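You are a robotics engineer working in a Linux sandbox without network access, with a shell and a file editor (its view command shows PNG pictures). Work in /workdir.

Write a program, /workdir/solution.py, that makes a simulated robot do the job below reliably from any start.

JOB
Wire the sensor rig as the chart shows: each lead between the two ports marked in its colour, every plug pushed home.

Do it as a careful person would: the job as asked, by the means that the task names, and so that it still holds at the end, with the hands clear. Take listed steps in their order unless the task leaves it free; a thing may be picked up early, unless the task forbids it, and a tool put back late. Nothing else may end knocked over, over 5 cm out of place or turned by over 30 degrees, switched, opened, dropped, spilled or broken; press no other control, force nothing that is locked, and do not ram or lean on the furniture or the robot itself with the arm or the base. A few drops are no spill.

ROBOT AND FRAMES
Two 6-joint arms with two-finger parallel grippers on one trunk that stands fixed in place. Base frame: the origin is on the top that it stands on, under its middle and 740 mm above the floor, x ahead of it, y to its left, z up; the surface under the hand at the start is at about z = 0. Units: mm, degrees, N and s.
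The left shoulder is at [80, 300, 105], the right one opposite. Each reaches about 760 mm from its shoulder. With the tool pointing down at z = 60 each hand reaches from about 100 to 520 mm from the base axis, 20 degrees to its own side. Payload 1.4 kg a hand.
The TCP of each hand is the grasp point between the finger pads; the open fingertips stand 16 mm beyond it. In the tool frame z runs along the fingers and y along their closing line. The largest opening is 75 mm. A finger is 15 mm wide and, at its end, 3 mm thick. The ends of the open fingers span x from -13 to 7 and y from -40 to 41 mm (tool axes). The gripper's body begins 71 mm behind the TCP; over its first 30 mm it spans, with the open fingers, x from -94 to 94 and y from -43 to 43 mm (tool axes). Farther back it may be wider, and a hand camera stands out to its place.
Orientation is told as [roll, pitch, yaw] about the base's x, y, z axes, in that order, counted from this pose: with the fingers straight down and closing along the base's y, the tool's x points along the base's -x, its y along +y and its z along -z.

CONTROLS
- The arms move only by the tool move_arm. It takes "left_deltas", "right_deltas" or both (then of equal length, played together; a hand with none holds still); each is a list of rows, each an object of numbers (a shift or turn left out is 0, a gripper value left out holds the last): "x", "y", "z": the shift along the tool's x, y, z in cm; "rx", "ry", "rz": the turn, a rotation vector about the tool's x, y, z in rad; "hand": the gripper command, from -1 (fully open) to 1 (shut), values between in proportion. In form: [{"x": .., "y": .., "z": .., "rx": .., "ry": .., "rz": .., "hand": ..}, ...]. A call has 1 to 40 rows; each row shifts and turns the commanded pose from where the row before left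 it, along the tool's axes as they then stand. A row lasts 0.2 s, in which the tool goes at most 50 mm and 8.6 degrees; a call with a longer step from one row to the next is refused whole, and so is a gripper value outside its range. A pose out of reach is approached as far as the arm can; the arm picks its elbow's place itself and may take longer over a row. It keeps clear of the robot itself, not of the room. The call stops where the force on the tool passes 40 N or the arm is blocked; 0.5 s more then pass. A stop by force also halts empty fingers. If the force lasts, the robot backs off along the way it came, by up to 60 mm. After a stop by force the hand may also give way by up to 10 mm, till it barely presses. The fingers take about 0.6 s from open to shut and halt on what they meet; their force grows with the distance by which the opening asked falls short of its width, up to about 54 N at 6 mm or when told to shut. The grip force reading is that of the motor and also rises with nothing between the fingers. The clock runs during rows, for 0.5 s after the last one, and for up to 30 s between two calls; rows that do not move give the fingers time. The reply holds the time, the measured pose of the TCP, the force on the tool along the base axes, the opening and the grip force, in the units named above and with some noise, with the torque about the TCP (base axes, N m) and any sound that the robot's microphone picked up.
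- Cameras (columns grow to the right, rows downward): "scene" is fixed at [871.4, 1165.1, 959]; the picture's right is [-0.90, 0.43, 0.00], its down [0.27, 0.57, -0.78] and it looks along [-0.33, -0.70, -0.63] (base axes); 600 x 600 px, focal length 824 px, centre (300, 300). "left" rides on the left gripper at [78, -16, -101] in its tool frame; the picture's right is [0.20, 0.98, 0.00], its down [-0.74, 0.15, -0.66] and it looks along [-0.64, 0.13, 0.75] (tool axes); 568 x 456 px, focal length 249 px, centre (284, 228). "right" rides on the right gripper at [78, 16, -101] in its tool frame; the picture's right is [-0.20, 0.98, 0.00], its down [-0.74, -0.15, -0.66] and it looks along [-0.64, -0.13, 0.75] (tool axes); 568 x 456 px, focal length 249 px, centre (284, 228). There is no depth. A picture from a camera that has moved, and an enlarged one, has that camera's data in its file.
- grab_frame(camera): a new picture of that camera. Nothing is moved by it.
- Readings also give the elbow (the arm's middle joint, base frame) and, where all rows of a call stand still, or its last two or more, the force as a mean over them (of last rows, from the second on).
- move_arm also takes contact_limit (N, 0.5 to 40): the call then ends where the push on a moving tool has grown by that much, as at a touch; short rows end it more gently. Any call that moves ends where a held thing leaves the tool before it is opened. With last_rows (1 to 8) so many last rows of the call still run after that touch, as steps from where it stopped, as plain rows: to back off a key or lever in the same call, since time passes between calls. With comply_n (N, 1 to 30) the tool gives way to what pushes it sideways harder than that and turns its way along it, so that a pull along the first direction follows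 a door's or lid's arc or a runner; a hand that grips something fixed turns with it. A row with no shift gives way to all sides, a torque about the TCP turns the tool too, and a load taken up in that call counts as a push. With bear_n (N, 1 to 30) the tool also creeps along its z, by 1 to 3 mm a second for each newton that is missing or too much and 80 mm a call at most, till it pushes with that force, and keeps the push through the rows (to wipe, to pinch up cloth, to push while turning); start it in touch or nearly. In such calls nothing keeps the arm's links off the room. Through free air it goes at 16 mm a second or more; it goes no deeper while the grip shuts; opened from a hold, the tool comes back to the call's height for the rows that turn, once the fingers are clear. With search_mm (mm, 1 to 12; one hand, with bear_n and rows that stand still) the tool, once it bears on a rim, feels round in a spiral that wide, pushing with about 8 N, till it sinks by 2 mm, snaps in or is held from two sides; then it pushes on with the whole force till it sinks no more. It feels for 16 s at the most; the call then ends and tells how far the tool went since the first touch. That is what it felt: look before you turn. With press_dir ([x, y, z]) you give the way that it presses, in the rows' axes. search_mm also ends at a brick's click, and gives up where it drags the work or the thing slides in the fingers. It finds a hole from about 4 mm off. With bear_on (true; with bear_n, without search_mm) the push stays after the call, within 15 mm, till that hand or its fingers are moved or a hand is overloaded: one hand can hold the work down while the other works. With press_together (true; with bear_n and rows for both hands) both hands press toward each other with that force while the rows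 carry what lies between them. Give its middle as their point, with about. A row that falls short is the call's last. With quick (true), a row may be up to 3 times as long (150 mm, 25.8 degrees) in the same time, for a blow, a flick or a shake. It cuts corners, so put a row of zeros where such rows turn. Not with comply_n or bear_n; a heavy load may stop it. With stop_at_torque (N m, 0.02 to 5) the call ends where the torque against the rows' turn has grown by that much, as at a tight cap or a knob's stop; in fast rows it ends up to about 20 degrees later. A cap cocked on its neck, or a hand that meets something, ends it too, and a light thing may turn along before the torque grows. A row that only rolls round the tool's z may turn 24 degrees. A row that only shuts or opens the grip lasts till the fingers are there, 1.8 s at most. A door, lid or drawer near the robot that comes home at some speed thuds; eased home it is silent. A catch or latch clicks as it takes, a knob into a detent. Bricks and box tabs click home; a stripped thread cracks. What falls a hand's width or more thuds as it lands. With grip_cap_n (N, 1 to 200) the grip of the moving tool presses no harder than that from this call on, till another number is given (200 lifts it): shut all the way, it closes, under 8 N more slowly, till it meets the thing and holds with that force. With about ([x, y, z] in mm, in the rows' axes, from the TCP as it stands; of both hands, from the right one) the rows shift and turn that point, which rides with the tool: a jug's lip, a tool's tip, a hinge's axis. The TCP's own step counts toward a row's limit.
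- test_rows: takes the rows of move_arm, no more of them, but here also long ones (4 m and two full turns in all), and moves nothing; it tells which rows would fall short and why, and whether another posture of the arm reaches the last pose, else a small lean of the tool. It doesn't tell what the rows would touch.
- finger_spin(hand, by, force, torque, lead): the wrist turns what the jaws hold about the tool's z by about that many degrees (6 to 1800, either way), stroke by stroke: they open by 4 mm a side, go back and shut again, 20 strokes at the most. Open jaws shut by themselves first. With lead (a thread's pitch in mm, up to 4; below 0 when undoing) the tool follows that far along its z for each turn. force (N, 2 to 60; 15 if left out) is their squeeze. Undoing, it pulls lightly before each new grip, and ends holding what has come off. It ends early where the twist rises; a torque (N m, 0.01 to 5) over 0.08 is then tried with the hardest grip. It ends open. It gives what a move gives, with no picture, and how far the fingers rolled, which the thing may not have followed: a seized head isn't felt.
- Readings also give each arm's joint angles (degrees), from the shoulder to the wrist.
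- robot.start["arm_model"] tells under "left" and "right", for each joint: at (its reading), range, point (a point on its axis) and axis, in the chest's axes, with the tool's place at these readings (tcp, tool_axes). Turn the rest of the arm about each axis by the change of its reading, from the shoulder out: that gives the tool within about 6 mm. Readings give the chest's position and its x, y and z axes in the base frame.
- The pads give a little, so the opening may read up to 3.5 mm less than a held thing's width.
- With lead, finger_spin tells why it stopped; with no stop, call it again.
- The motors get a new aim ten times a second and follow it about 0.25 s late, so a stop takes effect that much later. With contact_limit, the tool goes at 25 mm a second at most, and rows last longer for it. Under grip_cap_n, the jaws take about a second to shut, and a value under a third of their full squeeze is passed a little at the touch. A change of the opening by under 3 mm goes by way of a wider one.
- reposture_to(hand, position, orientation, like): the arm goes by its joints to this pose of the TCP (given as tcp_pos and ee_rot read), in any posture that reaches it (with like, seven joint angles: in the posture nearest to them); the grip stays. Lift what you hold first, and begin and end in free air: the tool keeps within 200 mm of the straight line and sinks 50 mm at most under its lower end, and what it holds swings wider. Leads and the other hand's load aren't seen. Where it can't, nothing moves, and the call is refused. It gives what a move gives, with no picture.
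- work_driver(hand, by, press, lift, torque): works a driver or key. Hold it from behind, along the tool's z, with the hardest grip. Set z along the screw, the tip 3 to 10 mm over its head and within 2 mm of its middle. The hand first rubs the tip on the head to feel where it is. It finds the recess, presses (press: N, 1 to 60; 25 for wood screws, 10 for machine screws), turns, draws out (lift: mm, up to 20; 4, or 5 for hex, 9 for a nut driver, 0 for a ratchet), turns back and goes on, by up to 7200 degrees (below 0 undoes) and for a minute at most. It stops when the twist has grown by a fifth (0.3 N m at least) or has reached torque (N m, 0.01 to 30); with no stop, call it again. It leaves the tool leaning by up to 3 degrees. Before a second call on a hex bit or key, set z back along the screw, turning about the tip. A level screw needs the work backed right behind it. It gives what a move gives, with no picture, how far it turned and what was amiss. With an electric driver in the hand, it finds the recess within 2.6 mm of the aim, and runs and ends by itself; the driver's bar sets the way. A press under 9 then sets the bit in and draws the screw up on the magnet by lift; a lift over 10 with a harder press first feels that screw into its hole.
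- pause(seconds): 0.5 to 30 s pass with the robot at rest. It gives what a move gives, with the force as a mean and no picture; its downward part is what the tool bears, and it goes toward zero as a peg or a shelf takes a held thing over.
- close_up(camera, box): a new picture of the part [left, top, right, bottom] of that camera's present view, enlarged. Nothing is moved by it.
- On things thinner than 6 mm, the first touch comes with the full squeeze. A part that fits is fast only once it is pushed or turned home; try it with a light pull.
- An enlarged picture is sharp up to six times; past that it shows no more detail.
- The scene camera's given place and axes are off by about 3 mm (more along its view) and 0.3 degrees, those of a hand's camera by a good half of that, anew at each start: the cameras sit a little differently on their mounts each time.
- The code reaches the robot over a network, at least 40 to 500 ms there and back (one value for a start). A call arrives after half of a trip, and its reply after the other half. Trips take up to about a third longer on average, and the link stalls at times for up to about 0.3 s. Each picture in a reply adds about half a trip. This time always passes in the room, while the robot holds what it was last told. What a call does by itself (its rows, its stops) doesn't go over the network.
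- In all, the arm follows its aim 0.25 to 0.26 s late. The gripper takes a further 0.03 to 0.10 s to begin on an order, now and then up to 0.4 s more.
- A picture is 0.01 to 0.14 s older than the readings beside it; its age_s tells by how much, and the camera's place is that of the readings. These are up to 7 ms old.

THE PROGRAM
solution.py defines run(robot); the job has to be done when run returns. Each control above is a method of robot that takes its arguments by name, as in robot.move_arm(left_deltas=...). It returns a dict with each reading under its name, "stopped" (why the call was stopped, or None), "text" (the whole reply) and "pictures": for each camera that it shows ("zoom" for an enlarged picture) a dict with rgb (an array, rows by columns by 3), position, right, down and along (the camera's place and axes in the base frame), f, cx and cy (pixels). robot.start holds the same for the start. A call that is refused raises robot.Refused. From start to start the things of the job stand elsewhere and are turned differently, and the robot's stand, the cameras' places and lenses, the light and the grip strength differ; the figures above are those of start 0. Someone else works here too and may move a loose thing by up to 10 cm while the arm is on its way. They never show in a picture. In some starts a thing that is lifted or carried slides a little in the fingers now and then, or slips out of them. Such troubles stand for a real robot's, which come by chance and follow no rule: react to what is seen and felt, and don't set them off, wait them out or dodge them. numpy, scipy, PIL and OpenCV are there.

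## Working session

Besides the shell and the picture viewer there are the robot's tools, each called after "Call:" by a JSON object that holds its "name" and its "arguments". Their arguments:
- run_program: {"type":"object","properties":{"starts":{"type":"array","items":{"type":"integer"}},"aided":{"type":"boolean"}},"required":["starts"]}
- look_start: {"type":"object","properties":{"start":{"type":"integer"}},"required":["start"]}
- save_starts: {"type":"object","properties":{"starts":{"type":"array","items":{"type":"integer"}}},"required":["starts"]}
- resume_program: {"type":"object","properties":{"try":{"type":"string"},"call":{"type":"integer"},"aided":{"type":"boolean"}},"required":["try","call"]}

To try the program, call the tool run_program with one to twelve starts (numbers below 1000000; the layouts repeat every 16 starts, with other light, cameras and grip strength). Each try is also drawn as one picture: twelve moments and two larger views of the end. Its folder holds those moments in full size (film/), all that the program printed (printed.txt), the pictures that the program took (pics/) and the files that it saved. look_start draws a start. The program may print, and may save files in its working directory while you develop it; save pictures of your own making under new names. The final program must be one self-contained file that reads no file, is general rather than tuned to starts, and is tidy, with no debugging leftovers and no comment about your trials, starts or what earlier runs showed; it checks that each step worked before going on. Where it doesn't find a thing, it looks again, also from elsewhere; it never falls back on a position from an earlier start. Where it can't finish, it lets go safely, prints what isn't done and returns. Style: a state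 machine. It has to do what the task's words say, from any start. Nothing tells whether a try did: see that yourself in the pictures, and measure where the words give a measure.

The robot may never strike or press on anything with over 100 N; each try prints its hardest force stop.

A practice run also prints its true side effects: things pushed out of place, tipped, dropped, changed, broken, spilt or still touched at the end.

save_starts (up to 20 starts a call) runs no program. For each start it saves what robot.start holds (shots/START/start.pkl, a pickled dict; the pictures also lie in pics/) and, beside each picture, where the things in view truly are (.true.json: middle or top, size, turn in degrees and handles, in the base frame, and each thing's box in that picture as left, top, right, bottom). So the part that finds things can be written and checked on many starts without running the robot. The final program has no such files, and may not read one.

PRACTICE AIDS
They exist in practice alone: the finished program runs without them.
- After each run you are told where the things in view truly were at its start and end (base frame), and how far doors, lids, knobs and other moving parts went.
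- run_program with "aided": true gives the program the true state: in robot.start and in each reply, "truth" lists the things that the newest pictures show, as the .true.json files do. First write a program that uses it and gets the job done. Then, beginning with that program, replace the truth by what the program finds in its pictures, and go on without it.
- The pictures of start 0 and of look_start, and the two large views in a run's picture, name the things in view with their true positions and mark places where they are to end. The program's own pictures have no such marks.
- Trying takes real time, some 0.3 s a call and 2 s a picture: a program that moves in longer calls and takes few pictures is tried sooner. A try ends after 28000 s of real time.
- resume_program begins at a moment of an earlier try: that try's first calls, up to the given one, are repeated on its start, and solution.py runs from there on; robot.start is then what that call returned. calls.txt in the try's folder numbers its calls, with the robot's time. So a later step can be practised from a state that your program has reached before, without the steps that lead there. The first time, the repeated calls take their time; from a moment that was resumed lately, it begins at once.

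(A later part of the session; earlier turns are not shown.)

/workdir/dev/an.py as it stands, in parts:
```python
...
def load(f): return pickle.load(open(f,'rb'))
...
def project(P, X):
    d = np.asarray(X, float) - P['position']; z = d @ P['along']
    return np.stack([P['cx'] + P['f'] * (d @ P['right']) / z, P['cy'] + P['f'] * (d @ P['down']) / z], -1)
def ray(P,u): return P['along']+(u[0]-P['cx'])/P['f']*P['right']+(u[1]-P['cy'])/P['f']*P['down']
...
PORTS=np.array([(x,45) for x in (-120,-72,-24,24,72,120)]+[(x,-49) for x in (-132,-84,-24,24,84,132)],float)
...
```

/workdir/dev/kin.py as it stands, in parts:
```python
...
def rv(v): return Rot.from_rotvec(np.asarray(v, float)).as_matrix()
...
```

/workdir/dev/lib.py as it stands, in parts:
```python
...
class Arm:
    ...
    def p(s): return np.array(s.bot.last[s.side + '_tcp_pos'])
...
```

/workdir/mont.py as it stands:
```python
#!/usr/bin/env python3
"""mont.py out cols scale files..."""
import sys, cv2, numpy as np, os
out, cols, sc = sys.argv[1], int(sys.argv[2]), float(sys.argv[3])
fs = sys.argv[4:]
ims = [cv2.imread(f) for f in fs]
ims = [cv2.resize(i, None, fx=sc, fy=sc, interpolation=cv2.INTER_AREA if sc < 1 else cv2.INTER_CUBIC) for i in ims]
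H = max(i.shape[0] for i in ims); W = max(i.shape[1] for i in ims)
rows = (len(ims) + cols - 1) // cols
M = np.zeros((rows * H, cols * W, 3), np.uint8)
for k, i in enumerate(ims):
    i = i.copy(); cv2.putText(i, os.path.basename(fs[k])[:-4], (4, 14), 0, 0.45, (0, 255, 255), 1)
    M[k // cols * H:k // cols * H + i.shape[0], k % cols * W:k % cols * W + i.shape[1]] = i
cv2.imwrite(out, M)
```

View /workdir/dev/T0.png

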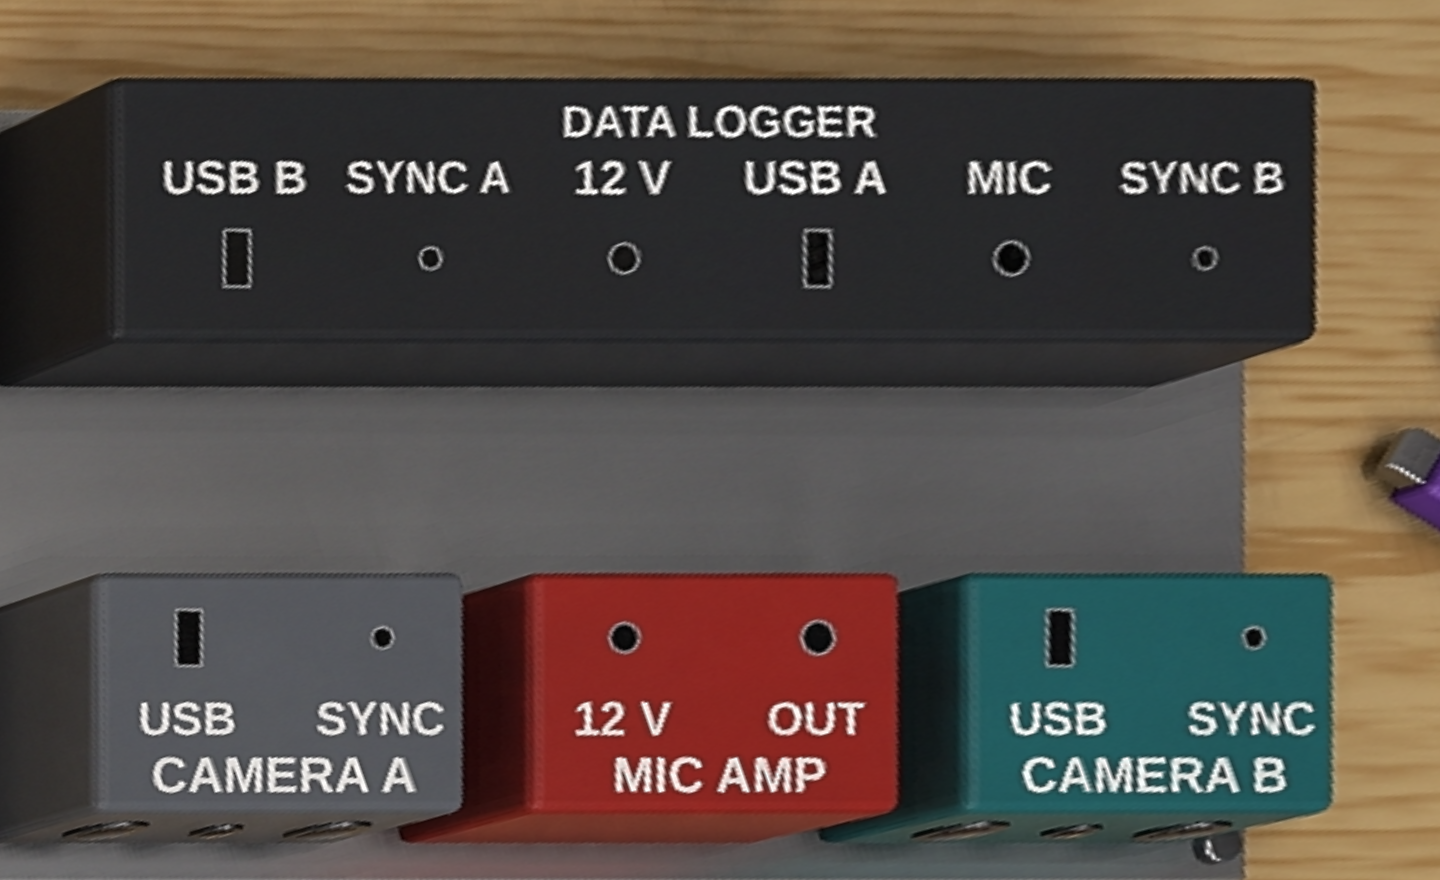

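```bash
cd /workdir; cat > /tmp/c.py <<'E'
import sys,glob; sys.path.insert(0,'dev')
from an import *
names='red orange yellow green blue purple'.split()
def hsv(c):
    return cv2.cvtColor(np.float32(c).reshape(1,1,3)/255,cv2.COLOR_RGB2HSV)[0,0]
for s in range(16):
    S=load(f'shots/{s}/start.pkl')
    for cam in ('scene','left'):
        P=S['pictures'][cam]; I=P['rgb']; H=cv2.cvtColor(I.astype(np.float32)/255,cv2.COLOR_RGB2HSV)
        m=(H[...,0]>20)&(H[...,0]<50)&(H[...,1]>.3)&(H[...,1]<.68)&(H[...,2]>.3)
        w=np.median(I[m],0); T=json.load(open(glob.glob(f'shots/{s}/pics/*{cam}.true.json')[0]))
        out=''
        for n in names:
            c=[]
            for t in T['things']:
                if t['name']==n+' plug':
                    l,tp,r,b=t['box']; h=H[max(tp,0):b+1,max(l,0):r+1].reshape(-1,3)
                    if len(h)>10:
                        c.append(np.median(h[np.argsort(-h[:,1]*(h[:,2]>.2))[:max(3,len(h)//6)]],0))
            out+=' | '+(f'{n[0]} %3.0f %.2f %.2f'%tuple(c[0]) if c else ' '*15)
        print(s,cam[:2],'wood %3.0f %.2f %.2f'%tuple(hsv(w)),out)
E
python3 /tmp/c.py; R=runs/013_start0; python3 mont.py v/a.png 3 1 $R/blue.png $R/yellow.png $R/red.png $R/purple.png $R/green.png $R/green_full.png
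```

```text
0 sc wood  36 0.45 0.65  | r   6 0.83 0.46 |                 | y  46 0.89 0.71 | g 126 0.64 0.45 | b 223 0.75 0.69 | p 270 0.62 0.47Traceback (most recent call last):
  File "/tmp/c.py", line 17, in <module>
    l,tp,r,b=t['box']; h=H[max(tp,0):b+1,max(l,0):r+1].reshape(-1,3)
             ~^^^^^^^
KeyError: 'box'
```

View /workdir/v/a.png

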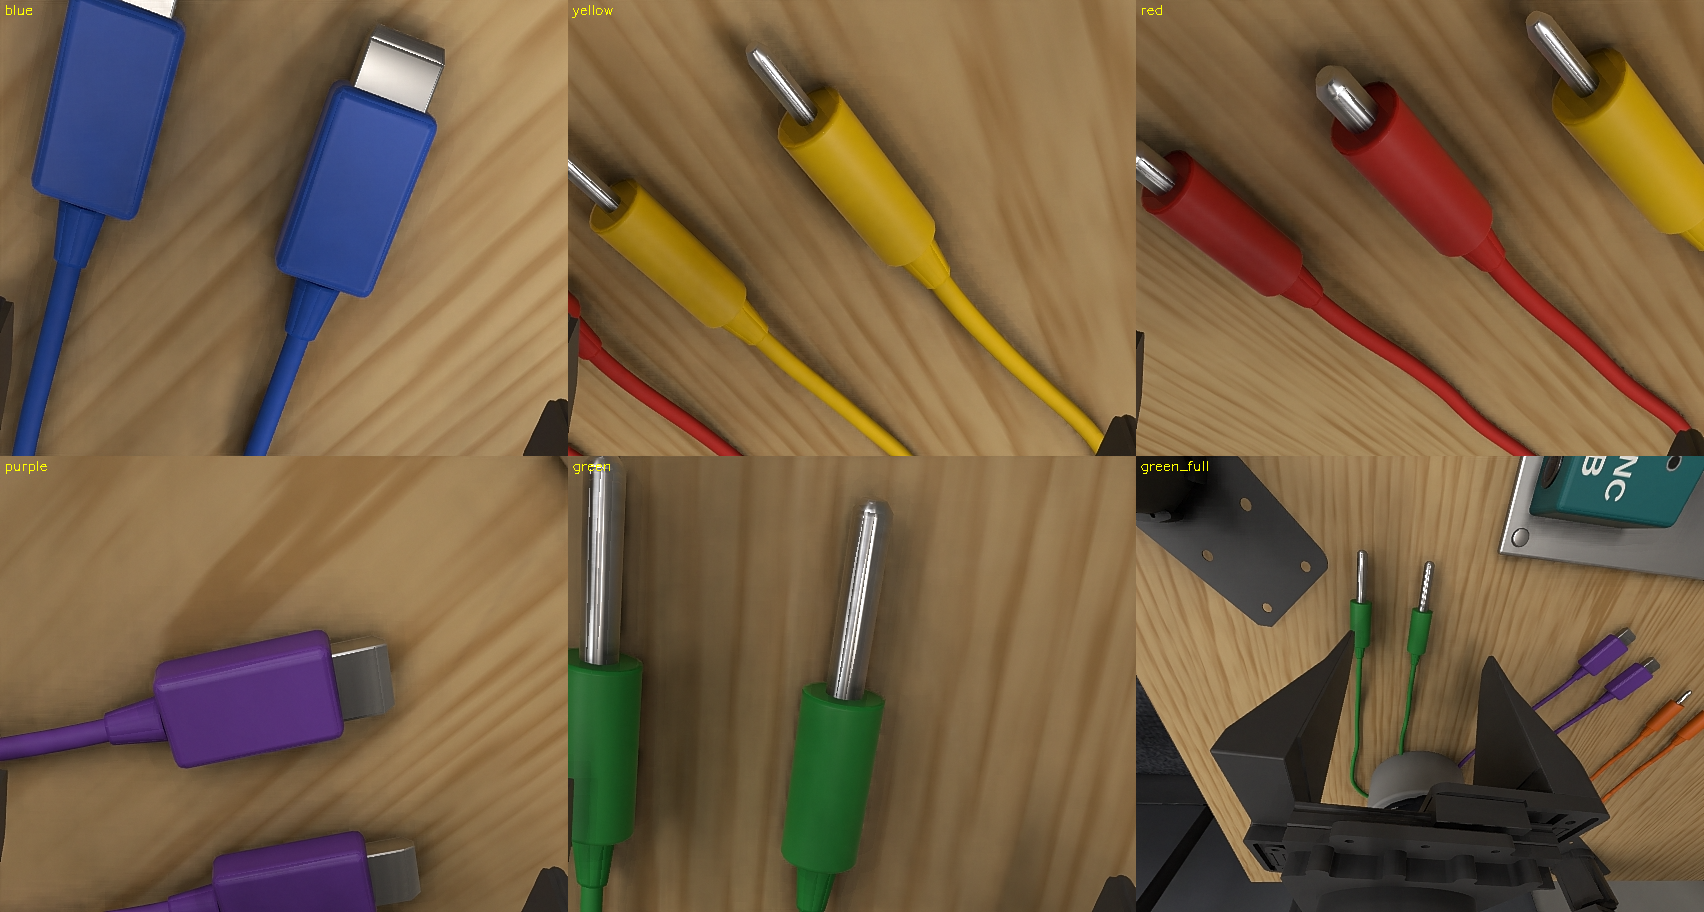

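```bash
cd /workdir; sed -i "s/if t\['name'\]==n+' plug':/if t['name']==n+' plug' and 'box' in t:/; s/for cam in ('scene','left'):/for cam in ('scene','left','right'):/" /tmp/c.py; python3 /tmp/c.py; cat shots/1/pics/*scene.true.json | python3 -c "
import json,sys
for t in json.load(sys.stdin)['things']:
    if 'chart' in t['name']: print(t)"
```

```text
0 sc wood  36 0.45 0.65  | r   6 0.83 0.46 |                 | y  46 0.89 0.71 | g 126 0.64 0.45 | b 223 0.75 0.69 | p 270 0.62 0.47
0 le wood  36 0.44 0.70  | r   6 0.81 0.56 |                 | y  46 0.85 0.74 |                 | b 224 0.66 0.70 |                
0 ri wood  36 0.46 0.48  |                 |                 |                 |                 |                 |                
1 sc wood  37 0.44 0.75  | r  10 0.80 0.58 |                 | y  45 0.75 0.74 | g 116 0.58 0.51 | b 223 0.63 0.83 | p 270 0.53 0.57
1 le wood  37 0.42 0.79  | r   7 0.84 0.56 |                 | y  47 0.87 0.79 |                 | b 222 0.67 0.80 |                
1 ri wood  34 0.50 0.80  |                 |                 |                 |                 |                 |                
2 sc wood  37 0.47 0.71  | r  11 0.77 0.61 |                 | y  46 0.77 0.83 | g 118 0.62 0.36 | b 222 0.66 0.76 | p 274 0.54 0.55
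2 le wood  36 0.46 0.89  | r   9 0.78 0.72 |                 | y  46 0.81 0.96 |                 | b 223 0.60 0.83 |                
2 ri wood  36 0.50 0.69  |                 |                 |                 |                 |                 |                
3 sc wood  35 0.43 0.84  | r   8 0.86 0.59 | o  24 0.82 0.67 | y  46 0.77 0.84 | g 109 0.58 0.54 | b 223 0.74 0.83 | p 274 0.60 0.36
3 le wood  41 0.35 0.82  | r   6 0.79 0.60 |                 | y  50 0.78 0.83 |                 | b 222 0.70 0.81 |                
3 ri wood  37 0.43 0.61  |                 | o  22 0.87 0.59 |                 |                 |                 |                
4 sc wood  36 0.45 0.70  | r   8 0.87 0.56 |                 | y  45 0.79 0.77 | g 112 0.59 0.44 | b 224 0.66 0.78 | p 270 0.55 0.55
4 le wood  36 0.44 0.73  | r   8 0.81 0.44 |                 | y  46 0.85 0.74 |                 |                 |                
4 ri wood  36 0.48 0.57  |                 |                 |                 |                 |                 |                
5 sc wood  37 0.47 0.67  |                 | o  23 0.82 0.71 |                 | g 118 0.61 0.51 | b 223 0.66 0.66 | p 273 0.57 0.52
5 le wood  36 0.44 0.68  | r   6 0.78 0.54 |                 | y  46 0.85 0.71 |                 | b 224 0.66 0.65 |                
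5 ri wood  36 0.50 0.58  |                 |                 |                 |                 |                 |                
6 sc wood  37 0.47 0.67  |                 |                 | y  45 0.80 0.69 | g 115 0.59 0.49 | b 225 0.59 0.70 | p 272 0.56 0.53
6 le wood  37 0.49 0.70  | r   8 0.82 0.55 |                 | y  45 0.83 0.72 |                 | b 222 0.67 0.44 |                
6 ri wood  34 0.52 0.58  |                 |                 |                 |                 |                 |                
7 sc wood  37 0.45 0.65  | r  11 0.77 0.56 |                 | y  44 0.72 0.75 | g 114 0.57 0.44 | b 225 0.58 0.67 | p 271 0.55 0.51
7 le wood  40 0.42 0.75  | r   8 0.82 0.50 |                 | y  15 0.76 0.56 |                 | b  38 0.42 0.43 |                
7 ri wood  41 0.43 0.64  |                 |                 |                 |                 |                 |                
8 sc wood  35 0.50 0.71  | r  10 0.79 0.60 |                 |                 | g  95 0.57 0.51 |                 | p  35 0.50 0.63
8 le wood  35 0.49 0.80  | r  10 0.85 0.61 |                 | y  44 0.87 0.77 |                 | b 224 0.58 0.68 |                
8 ri wood  35 0.53 0.72  |                 |                 |                 |                 |                 |                
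9 sc wood  35 0.47 0.84  | r  12 0.91 0.43 |                 | y  43 0.72 0.77 | g  90 0.63 0.41 | b 224 0.65 0.81 | p 276 0.56 0.60
9 le wood  37 0.40 0.85  | r   6 0.79 0.55 |                 | y  47 0.85 0.76 |                 | b 223 0.66 0.88 |                
9 ri wood  38 0.46 0.60  |                 |                 |                 |                 |                 |                
10 sc wood  38 0.46 0.64  | r   7 0.80 0.54 |                 | y  47 0.86 0.74 | g 124 0.61 0.49 | b 222 0.74 0.67 | p 270 0.60 0.51
10 le wood  36 0.47 0.71  | r  10 0.88 0.41 |                 | y  39 0.89 0.48 |                 |                 |                
10 ri wood  35 0.47 0.60  |                 |                 |                 |                 |                 |                
11 sc wood  35 0.48 0.89  | r   9 0.84 0.61 |                 | y  45 0.85 0.90 | g 111 0.62 0.54 | b 221 0.72 0.80 | p 277 0.57 0.62
11 le wood  37 0.45 0.82  | r   9 0.81 0.65 |                 | y  47 0.84 0.80 |                 | b 223 0.59 0.75 |                
11 ri wood  36 0.49 0.88  |                 |                 |                 |                 |                 |                
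12 sc wood  34 0.51 0.62  | r  11 0.81 0.48 | o  22 0.86 0.55 | y  38 0.91 0.35 | g 111 0.64 0.31 | b 223 0.68 0.62 | p 278 0.57 0.44
12 le wood  36 0.48 0.53  | r   9 0.79 0.38 |                 | y  46 0.85 0.61 |                 | b 223 0.67 0.50 |                
12 ri wood  34 0.49 0.54  |                 |                 |                 |                 |                 |                
13 sc wood  33 0.52 0.66  | r   9 0.98 0.44 |                 | y  41 0.83 0.68 | g  83 0.63 0.37 | b  34 0.54 0.63 | p  32 0.59 0.50
13 le wood  36 0.46 0.67  | r   8 0.83 0.38 |                 | y  45 0.80 0.71 |                 | b 224 0.64 0.67 |                
13 ri wood  32 0.54 0.53  |                 |                 |                 |                 |                 |                
14 sc wood  37 0.44 0.70  | r   9 0.82 0.56 |                 | y  42 0.88 0.51 | g 121 0.59 0.36 | b 223 0.66 0.80 | p 270 0.49 0.48
14 le wood  35 0.44 0.81  | r   7 0.78 0.58 |                 | y  46 0.80 0.87 |                 | b 224 0.58 0.80 |                
14 ri wood  37 0.46 0.65  |                 |                 |                 |                 |                 |                
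15 sc wood  35 0.47 0.60  | r   7 0.81 0.42 |                 | y  42 0.89 0.44 | g 121 0.65 0.29 | b 224 0.66 0.63 | p 272 0.51 0.48
15 le wood  39 0.42 0.60  | r   6 0.79 0.50 |                 | y  47 0.84 0.65 |                 | b 224 0.65 0.58 |                
15 ri wood  34 0.49 0.51  |                 |                 |                 |                 |                 |                
```

```bash
cd /workdir; df -h . | tail -1; du -sh runs; ls runs/016_start0/pics | head; cat runs/016_start0/pics/$(ls runs/016_start0/pics | grep json | head -1); python3 - <<'E'
import pickle
P=pickle.load(open('runs/014_start0/z4.pkl','rb')); print({k:v for k,v in P.items() if k not in('rgb','state','truth')}); print(P['state'])
E
python3 - <<'E'
import sys; sys.path.insert(0,'/workdir/dev')
from an import *
for i in (1,):
    P=load(f'/workdir/shots/{i}/start.pkl')['pictures']['scene']
    cv2.imwrite('/workdir/v/a.png',cv2.resize(P['rgb'][80:260,245:505,::-1],None,fx=4,fy=4,interpolation=cv2.INTER_CUBIC))
E
ls runs/004_start0 runs/003_start0 runs/002_start10
```

```text
/dev/vda        252G  1.9G   80G   3% /
409M	runs
108_left.json
108_left.png
114_zoom.json
114_zoom.png
116_zoom.json
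116_zoom.png
119_zoom.json
119_zoom.png
120_zoom.json
120_zoom.png
{"position": [346.1, 219.7, 128.5], "right": [-0.7912, 0.6045, -0.0922], "down": [0.112, 0.2915, 0.95], "along": [0.6012, 0.7413, -0.2984], "f": 248.9, "cx": 284.0, "cy": 228.0, "age_s": 0.045}{'position': array([346. , 219.6, 128.5]), 'right': array([-0.7912,  0.6045, -0.0924]), 'down': array([0.1118, 0.2915, 0.95  ]), 'along': array([ 0.6013,  0.7413, -0.2983]), 'f': 995.7, 'cx': 284.0, 'cy': 412.0, 'age_s': 0.023, 'cam': 'left'}
{'stopped': None, 'time_s': 100.6, 'left_tcp_pos': [422.9, 312.2, 83.9], 'left_ee_rot': [1.1, -31.9, 42.1], 'left_contact_force': [0.8, 0.3, 0.9], 'left_mean force': [-0.08, 0.42, 0.71], 'left_wrist_torque': [-0.02, 0.08, -0.01], 'left_opening': 15.9, 'left_grip_force': 54.0, 'left_joint angles': [4.2, 7.2, 0.0, 108.0, 42.3, 113.3, 41.9], 'left_elbow': [113.1, 295.2, 366.6], 'right_tcp_pos': [389.0, -221.0, 126.9], 'right_ee_rot': [-0.1, 1.1, 0.4], 'right_contact_force': [0.4, 0.5, -0.5], 'right_mean force': [-0.03, -0.15, -0.27], 'right_wrist_torque': [-0.01, 0.01, -0.02], 'right_opening': 75.4, 'right_grip_force': 0.0, 'right_joint angles': [12.0, 25.8, 0.0, 72.6, 82.7, 89.8, 11.6], 'right_elbow': [190.0, -273.6, 343.3], "left joints allow a turn about the tool's z of": [170.0, -70.0], 'chest position': [-0.0, 0.1, 105.2], 'chest axes': [[1.0, 0.0, 0.0], [0.0, 1.0, 0.0], [0.0, 0.0, 1.0]], 'truth': [{'name': 'blue lead', 'centre': [495.0, 364.0, 75.0], 'corners': [[432.0, 322.0, 92.0], [565.0, 367.0, 77.0], [559.0, 392.0, 88.0], [413.0, 381.0, 12.0]], 'top_z': 120.0}, {'name': 'blue plug', 'centre': [432.0, 322.0, 69.0], 'size': [17.0, 10.0, 49.0], 'yaw': -45.0, 'tilt': 1, 'foot_top_z': [45.0, 94.0]}, {'name': 'blue plug', 'centre': [392.0, 386.0, 8.0], 'size': [17.0, 10.0, 49.0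], 'yaw': -104.0, 'tilt': 79, 'foot_top_z': [-2.0, 17.0]}, {'name': 'yellow lead', 'centre': [617.0, 454.0, 3.0], 'corners': [[546.0, 391.0, 5.0], [578.0, 367.0, 5.0], [675.0, 508.0, 2.0], [652.0, 529.0, 2.0]], 'top_z': 6.0}, {'name': 'yellow plug', 'centre': [531.0, 371.0, 6.0], 'size': [11.0, 11.0, 54.0], 'yaw': -37.0, 'tilt': 90, 'foot_top_z': [0.0, 11.0]}, {'name': 'yellow plug', 'centre': [563.0, 347.0, 6.0], 'size': [11.0, 11.0, 54.0], 'yaw': -37.0, 'tilt': 90, 'foot_top_z': [0.0, 11.0]}, {'name': 'red lead', 'centre': [678.0, 392.0, 3.0], 'corners': [[599.0, 338.0, 6.0], [628.0, 310.0, 6.0], [745.0, 439.0, 2.0], [721.0, 459.0, 2.0]], 'top_z': 6.0}, {'name': 'red plug', 'centre': [584.0, 321.0, 6.0], 'size': [12.0, 12.0, 50.0], 'yaw': -43.0, 'tilt': 90, 'foot_top_z': [0.0, 12.0]}, {'name': 'red plug', 'centre': [613.0, 294.0, 6.0], 'size': [12.0, 12.0, 50.0], 'yaw': -43.0, 'tilt': 90, 'foot_top_z': [0.0, 12.0]}, {'name': 'green lead', 'centre': [10.0, 70.0, 3.0], 'corners': [[-37.0, 5.0, 2.0], [92.0, 119.0, 7.0], [65.0, 148.0, 7.0], [-55.0, 28.0, 2.0]], 'top_z': 8.0}, {'name': 'green plug', 'centre': [90.0, 171.0, 7.0], 'size': [14.0, 14.0, 70.0], 'yaw': -47.0, 'tilt': 90, 'foot_top_z': [0.0, 14.0]}, {'name': 'green plug', 'centre': [117.0, 141.0, 7.0], 'size': [14.0, 14.0, 70.0], 'yaw': -47.0, 'tilt': 90, 'foot_top_z': [0.0, 14.0]}, {'name': 'purple lead', 'centre': [98.0, -18.0, 3.0], 'corners': [[24.0, -52.0, 2.0], [193.0, -16.0, 5.0], [184.0, 23.0, 5.0], [17.0, -27.0, 2.0]], 'top_z': 5.0}, {'name': 'orange lead', 'centre': [145.0, -150.0, 3.0], 'corners': [[86.0, -206.0, 2.0], [234.0, -117.0, 5.0], [212.0, -83.0, 5.0], [71.0, -184.0, 2.0]], 'top_z': 6.0}, {'name': 'orange plug', 'centre': [255.0, -103.0, 6.0], 'size': [11.0, 11.0, 54.0], 'yaw': -57.0, 'tilt': 90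, 'foot_top_z': [0.0, 11.0]}, {'name': 'wiring chart', 'centre': [654.0, 73.0, 133.0], 'size': [420.0, 193.0, 265.0], 'yaw': -152.0, 'tilt': 0, 'foot_top_z': [0.0, 265.0]}]}
runs/002_start10:
pics

runs/003_start0:
calls.txt
film
film.png
pics
printed.txt
solution.py

runs/004_start0:
calls.txt
film
film.png
fing.pkl
fing.png
front.pkl
front.png
pics
printed.txt
rig0.pkl
rig0.png
rig1.pkl
rig1.png
rig2.pkl
rig2.png
rig3.pkl
rig3.png
rig4.pkl
rig4.png
rig5.pkl
rig5.png
rigz0.pkl
rigz0.png
rigz1.pkl
rigz1.png
rigz2.pkl
rigz2.png
rigz3.pkl
rigz3.png
rigz4.pkl
rigz4.png
rigz5.pkl
rigz5.png
sc.pkl
sc.png
scz.pkl
scz.png
side.pkl
side.png
side2.pkl
side2.png
solution.py
```

View /workdir/v/a.png

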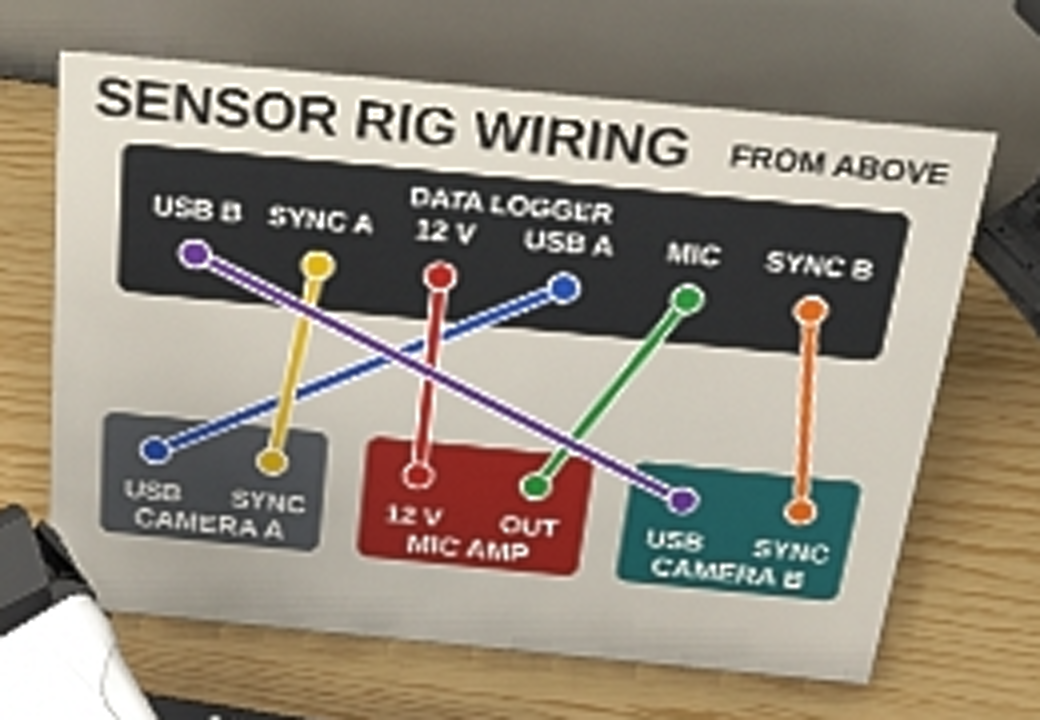

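```bash
cd /workdir; mkdir -p src; cat > /tmp/ch.py <<'E'
import sys,glob; sys.path.insert(0,'dev')
from an import *
P=load('shots/1/start.pkl')['pictures']['scene']
u=np.array([(195,253),(318,265),(440,276),(563,288),(686,299),(811,310),(156,451),(271,461),(418,474),(535,486),(682,499),(800,511)])/4+[245,80]
def pts(x):
    R=rv([0,0,x[3]])@rv([x[4],0,0]); return x[:3]+(np.c_[PORTS*x[5],np.zeros(12)])@R.T
for s in (1.2,1.25,1.3):
    r=least_squares(lambda x:(project(P,pts(np.r_[x,s]))-u).ravel(),[550,0,120,-2.3,1.1]); print(s,r.x[:3],np.degrees(r.x[3:]),np.abs(r.fun).max())
    x=r.x; R=rv([0,0,x[3]])@rv([x[4],0,0])
    for c in [(60,51),(997,133),(869,683),(48,604)]:
        d=ray(P,np.array(c)/4+[245,80]); p=P['position']+d*((x[:3]-P['position'])@R[:,2])/(d@R[:,2]); print('   ',R.T@(p-x[:3]),p[2])
for s in range(16):
  for f in glob.glob(f'shots/{s}/pics/*.true.json'):
    for t in json.load(open(f))['things']:
        if 'wiring' in t['name']: print(s,t['centre'],t['size'],t['yaw'])
E
python3 /tmp/ch.py; python3 mont.py v/a.png 3 1 runs/004_start0/rig0.png runs/004_start0/rig2.png runs/004_start0/rigz2.png runs/004_start0/side.png runs/004_start0/front.png runs/004_start0/fing.png
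```

```text
1.2 [490.75 -21.43 139.23] [-131.5    63.67] 0.31061627940221115
    [-208.36  151.02    0.  ] 274.5721526532691
    [208.03 151.74   0.  ] 275.220133875551
    [ 212.6  -161.14    0.  ] -5.189561194288217
    [-211.42 -161.06   -0.  ] -5.119736075907895
1.25 [512.36 -43.39  87.01] [-131.5    63.67] 0.3106162536606689
    [-217.05  157.31    0.  ] 227.99599159387276
    [216.69 158.06   0.  ] 228.67097198282113
    [ 221.46 -167.85    0.  ] -63.42245976657796
    [-220.23 -167.77    0.  ] -63.349725204950346
1.3 [533.97 -65.35  34.8 ] [-131.5    63.67] 0.3106162443517064
    [-225.73  163.6    -0.  ] 181.41983076344354
    [225.36 164.38   0.  ] 182.12181034920468
    [ 230.32 -174.57   -0.  ] -121.65535809856374
    [-229.04 -174.48   -0.  ] -121.57971413205291
```

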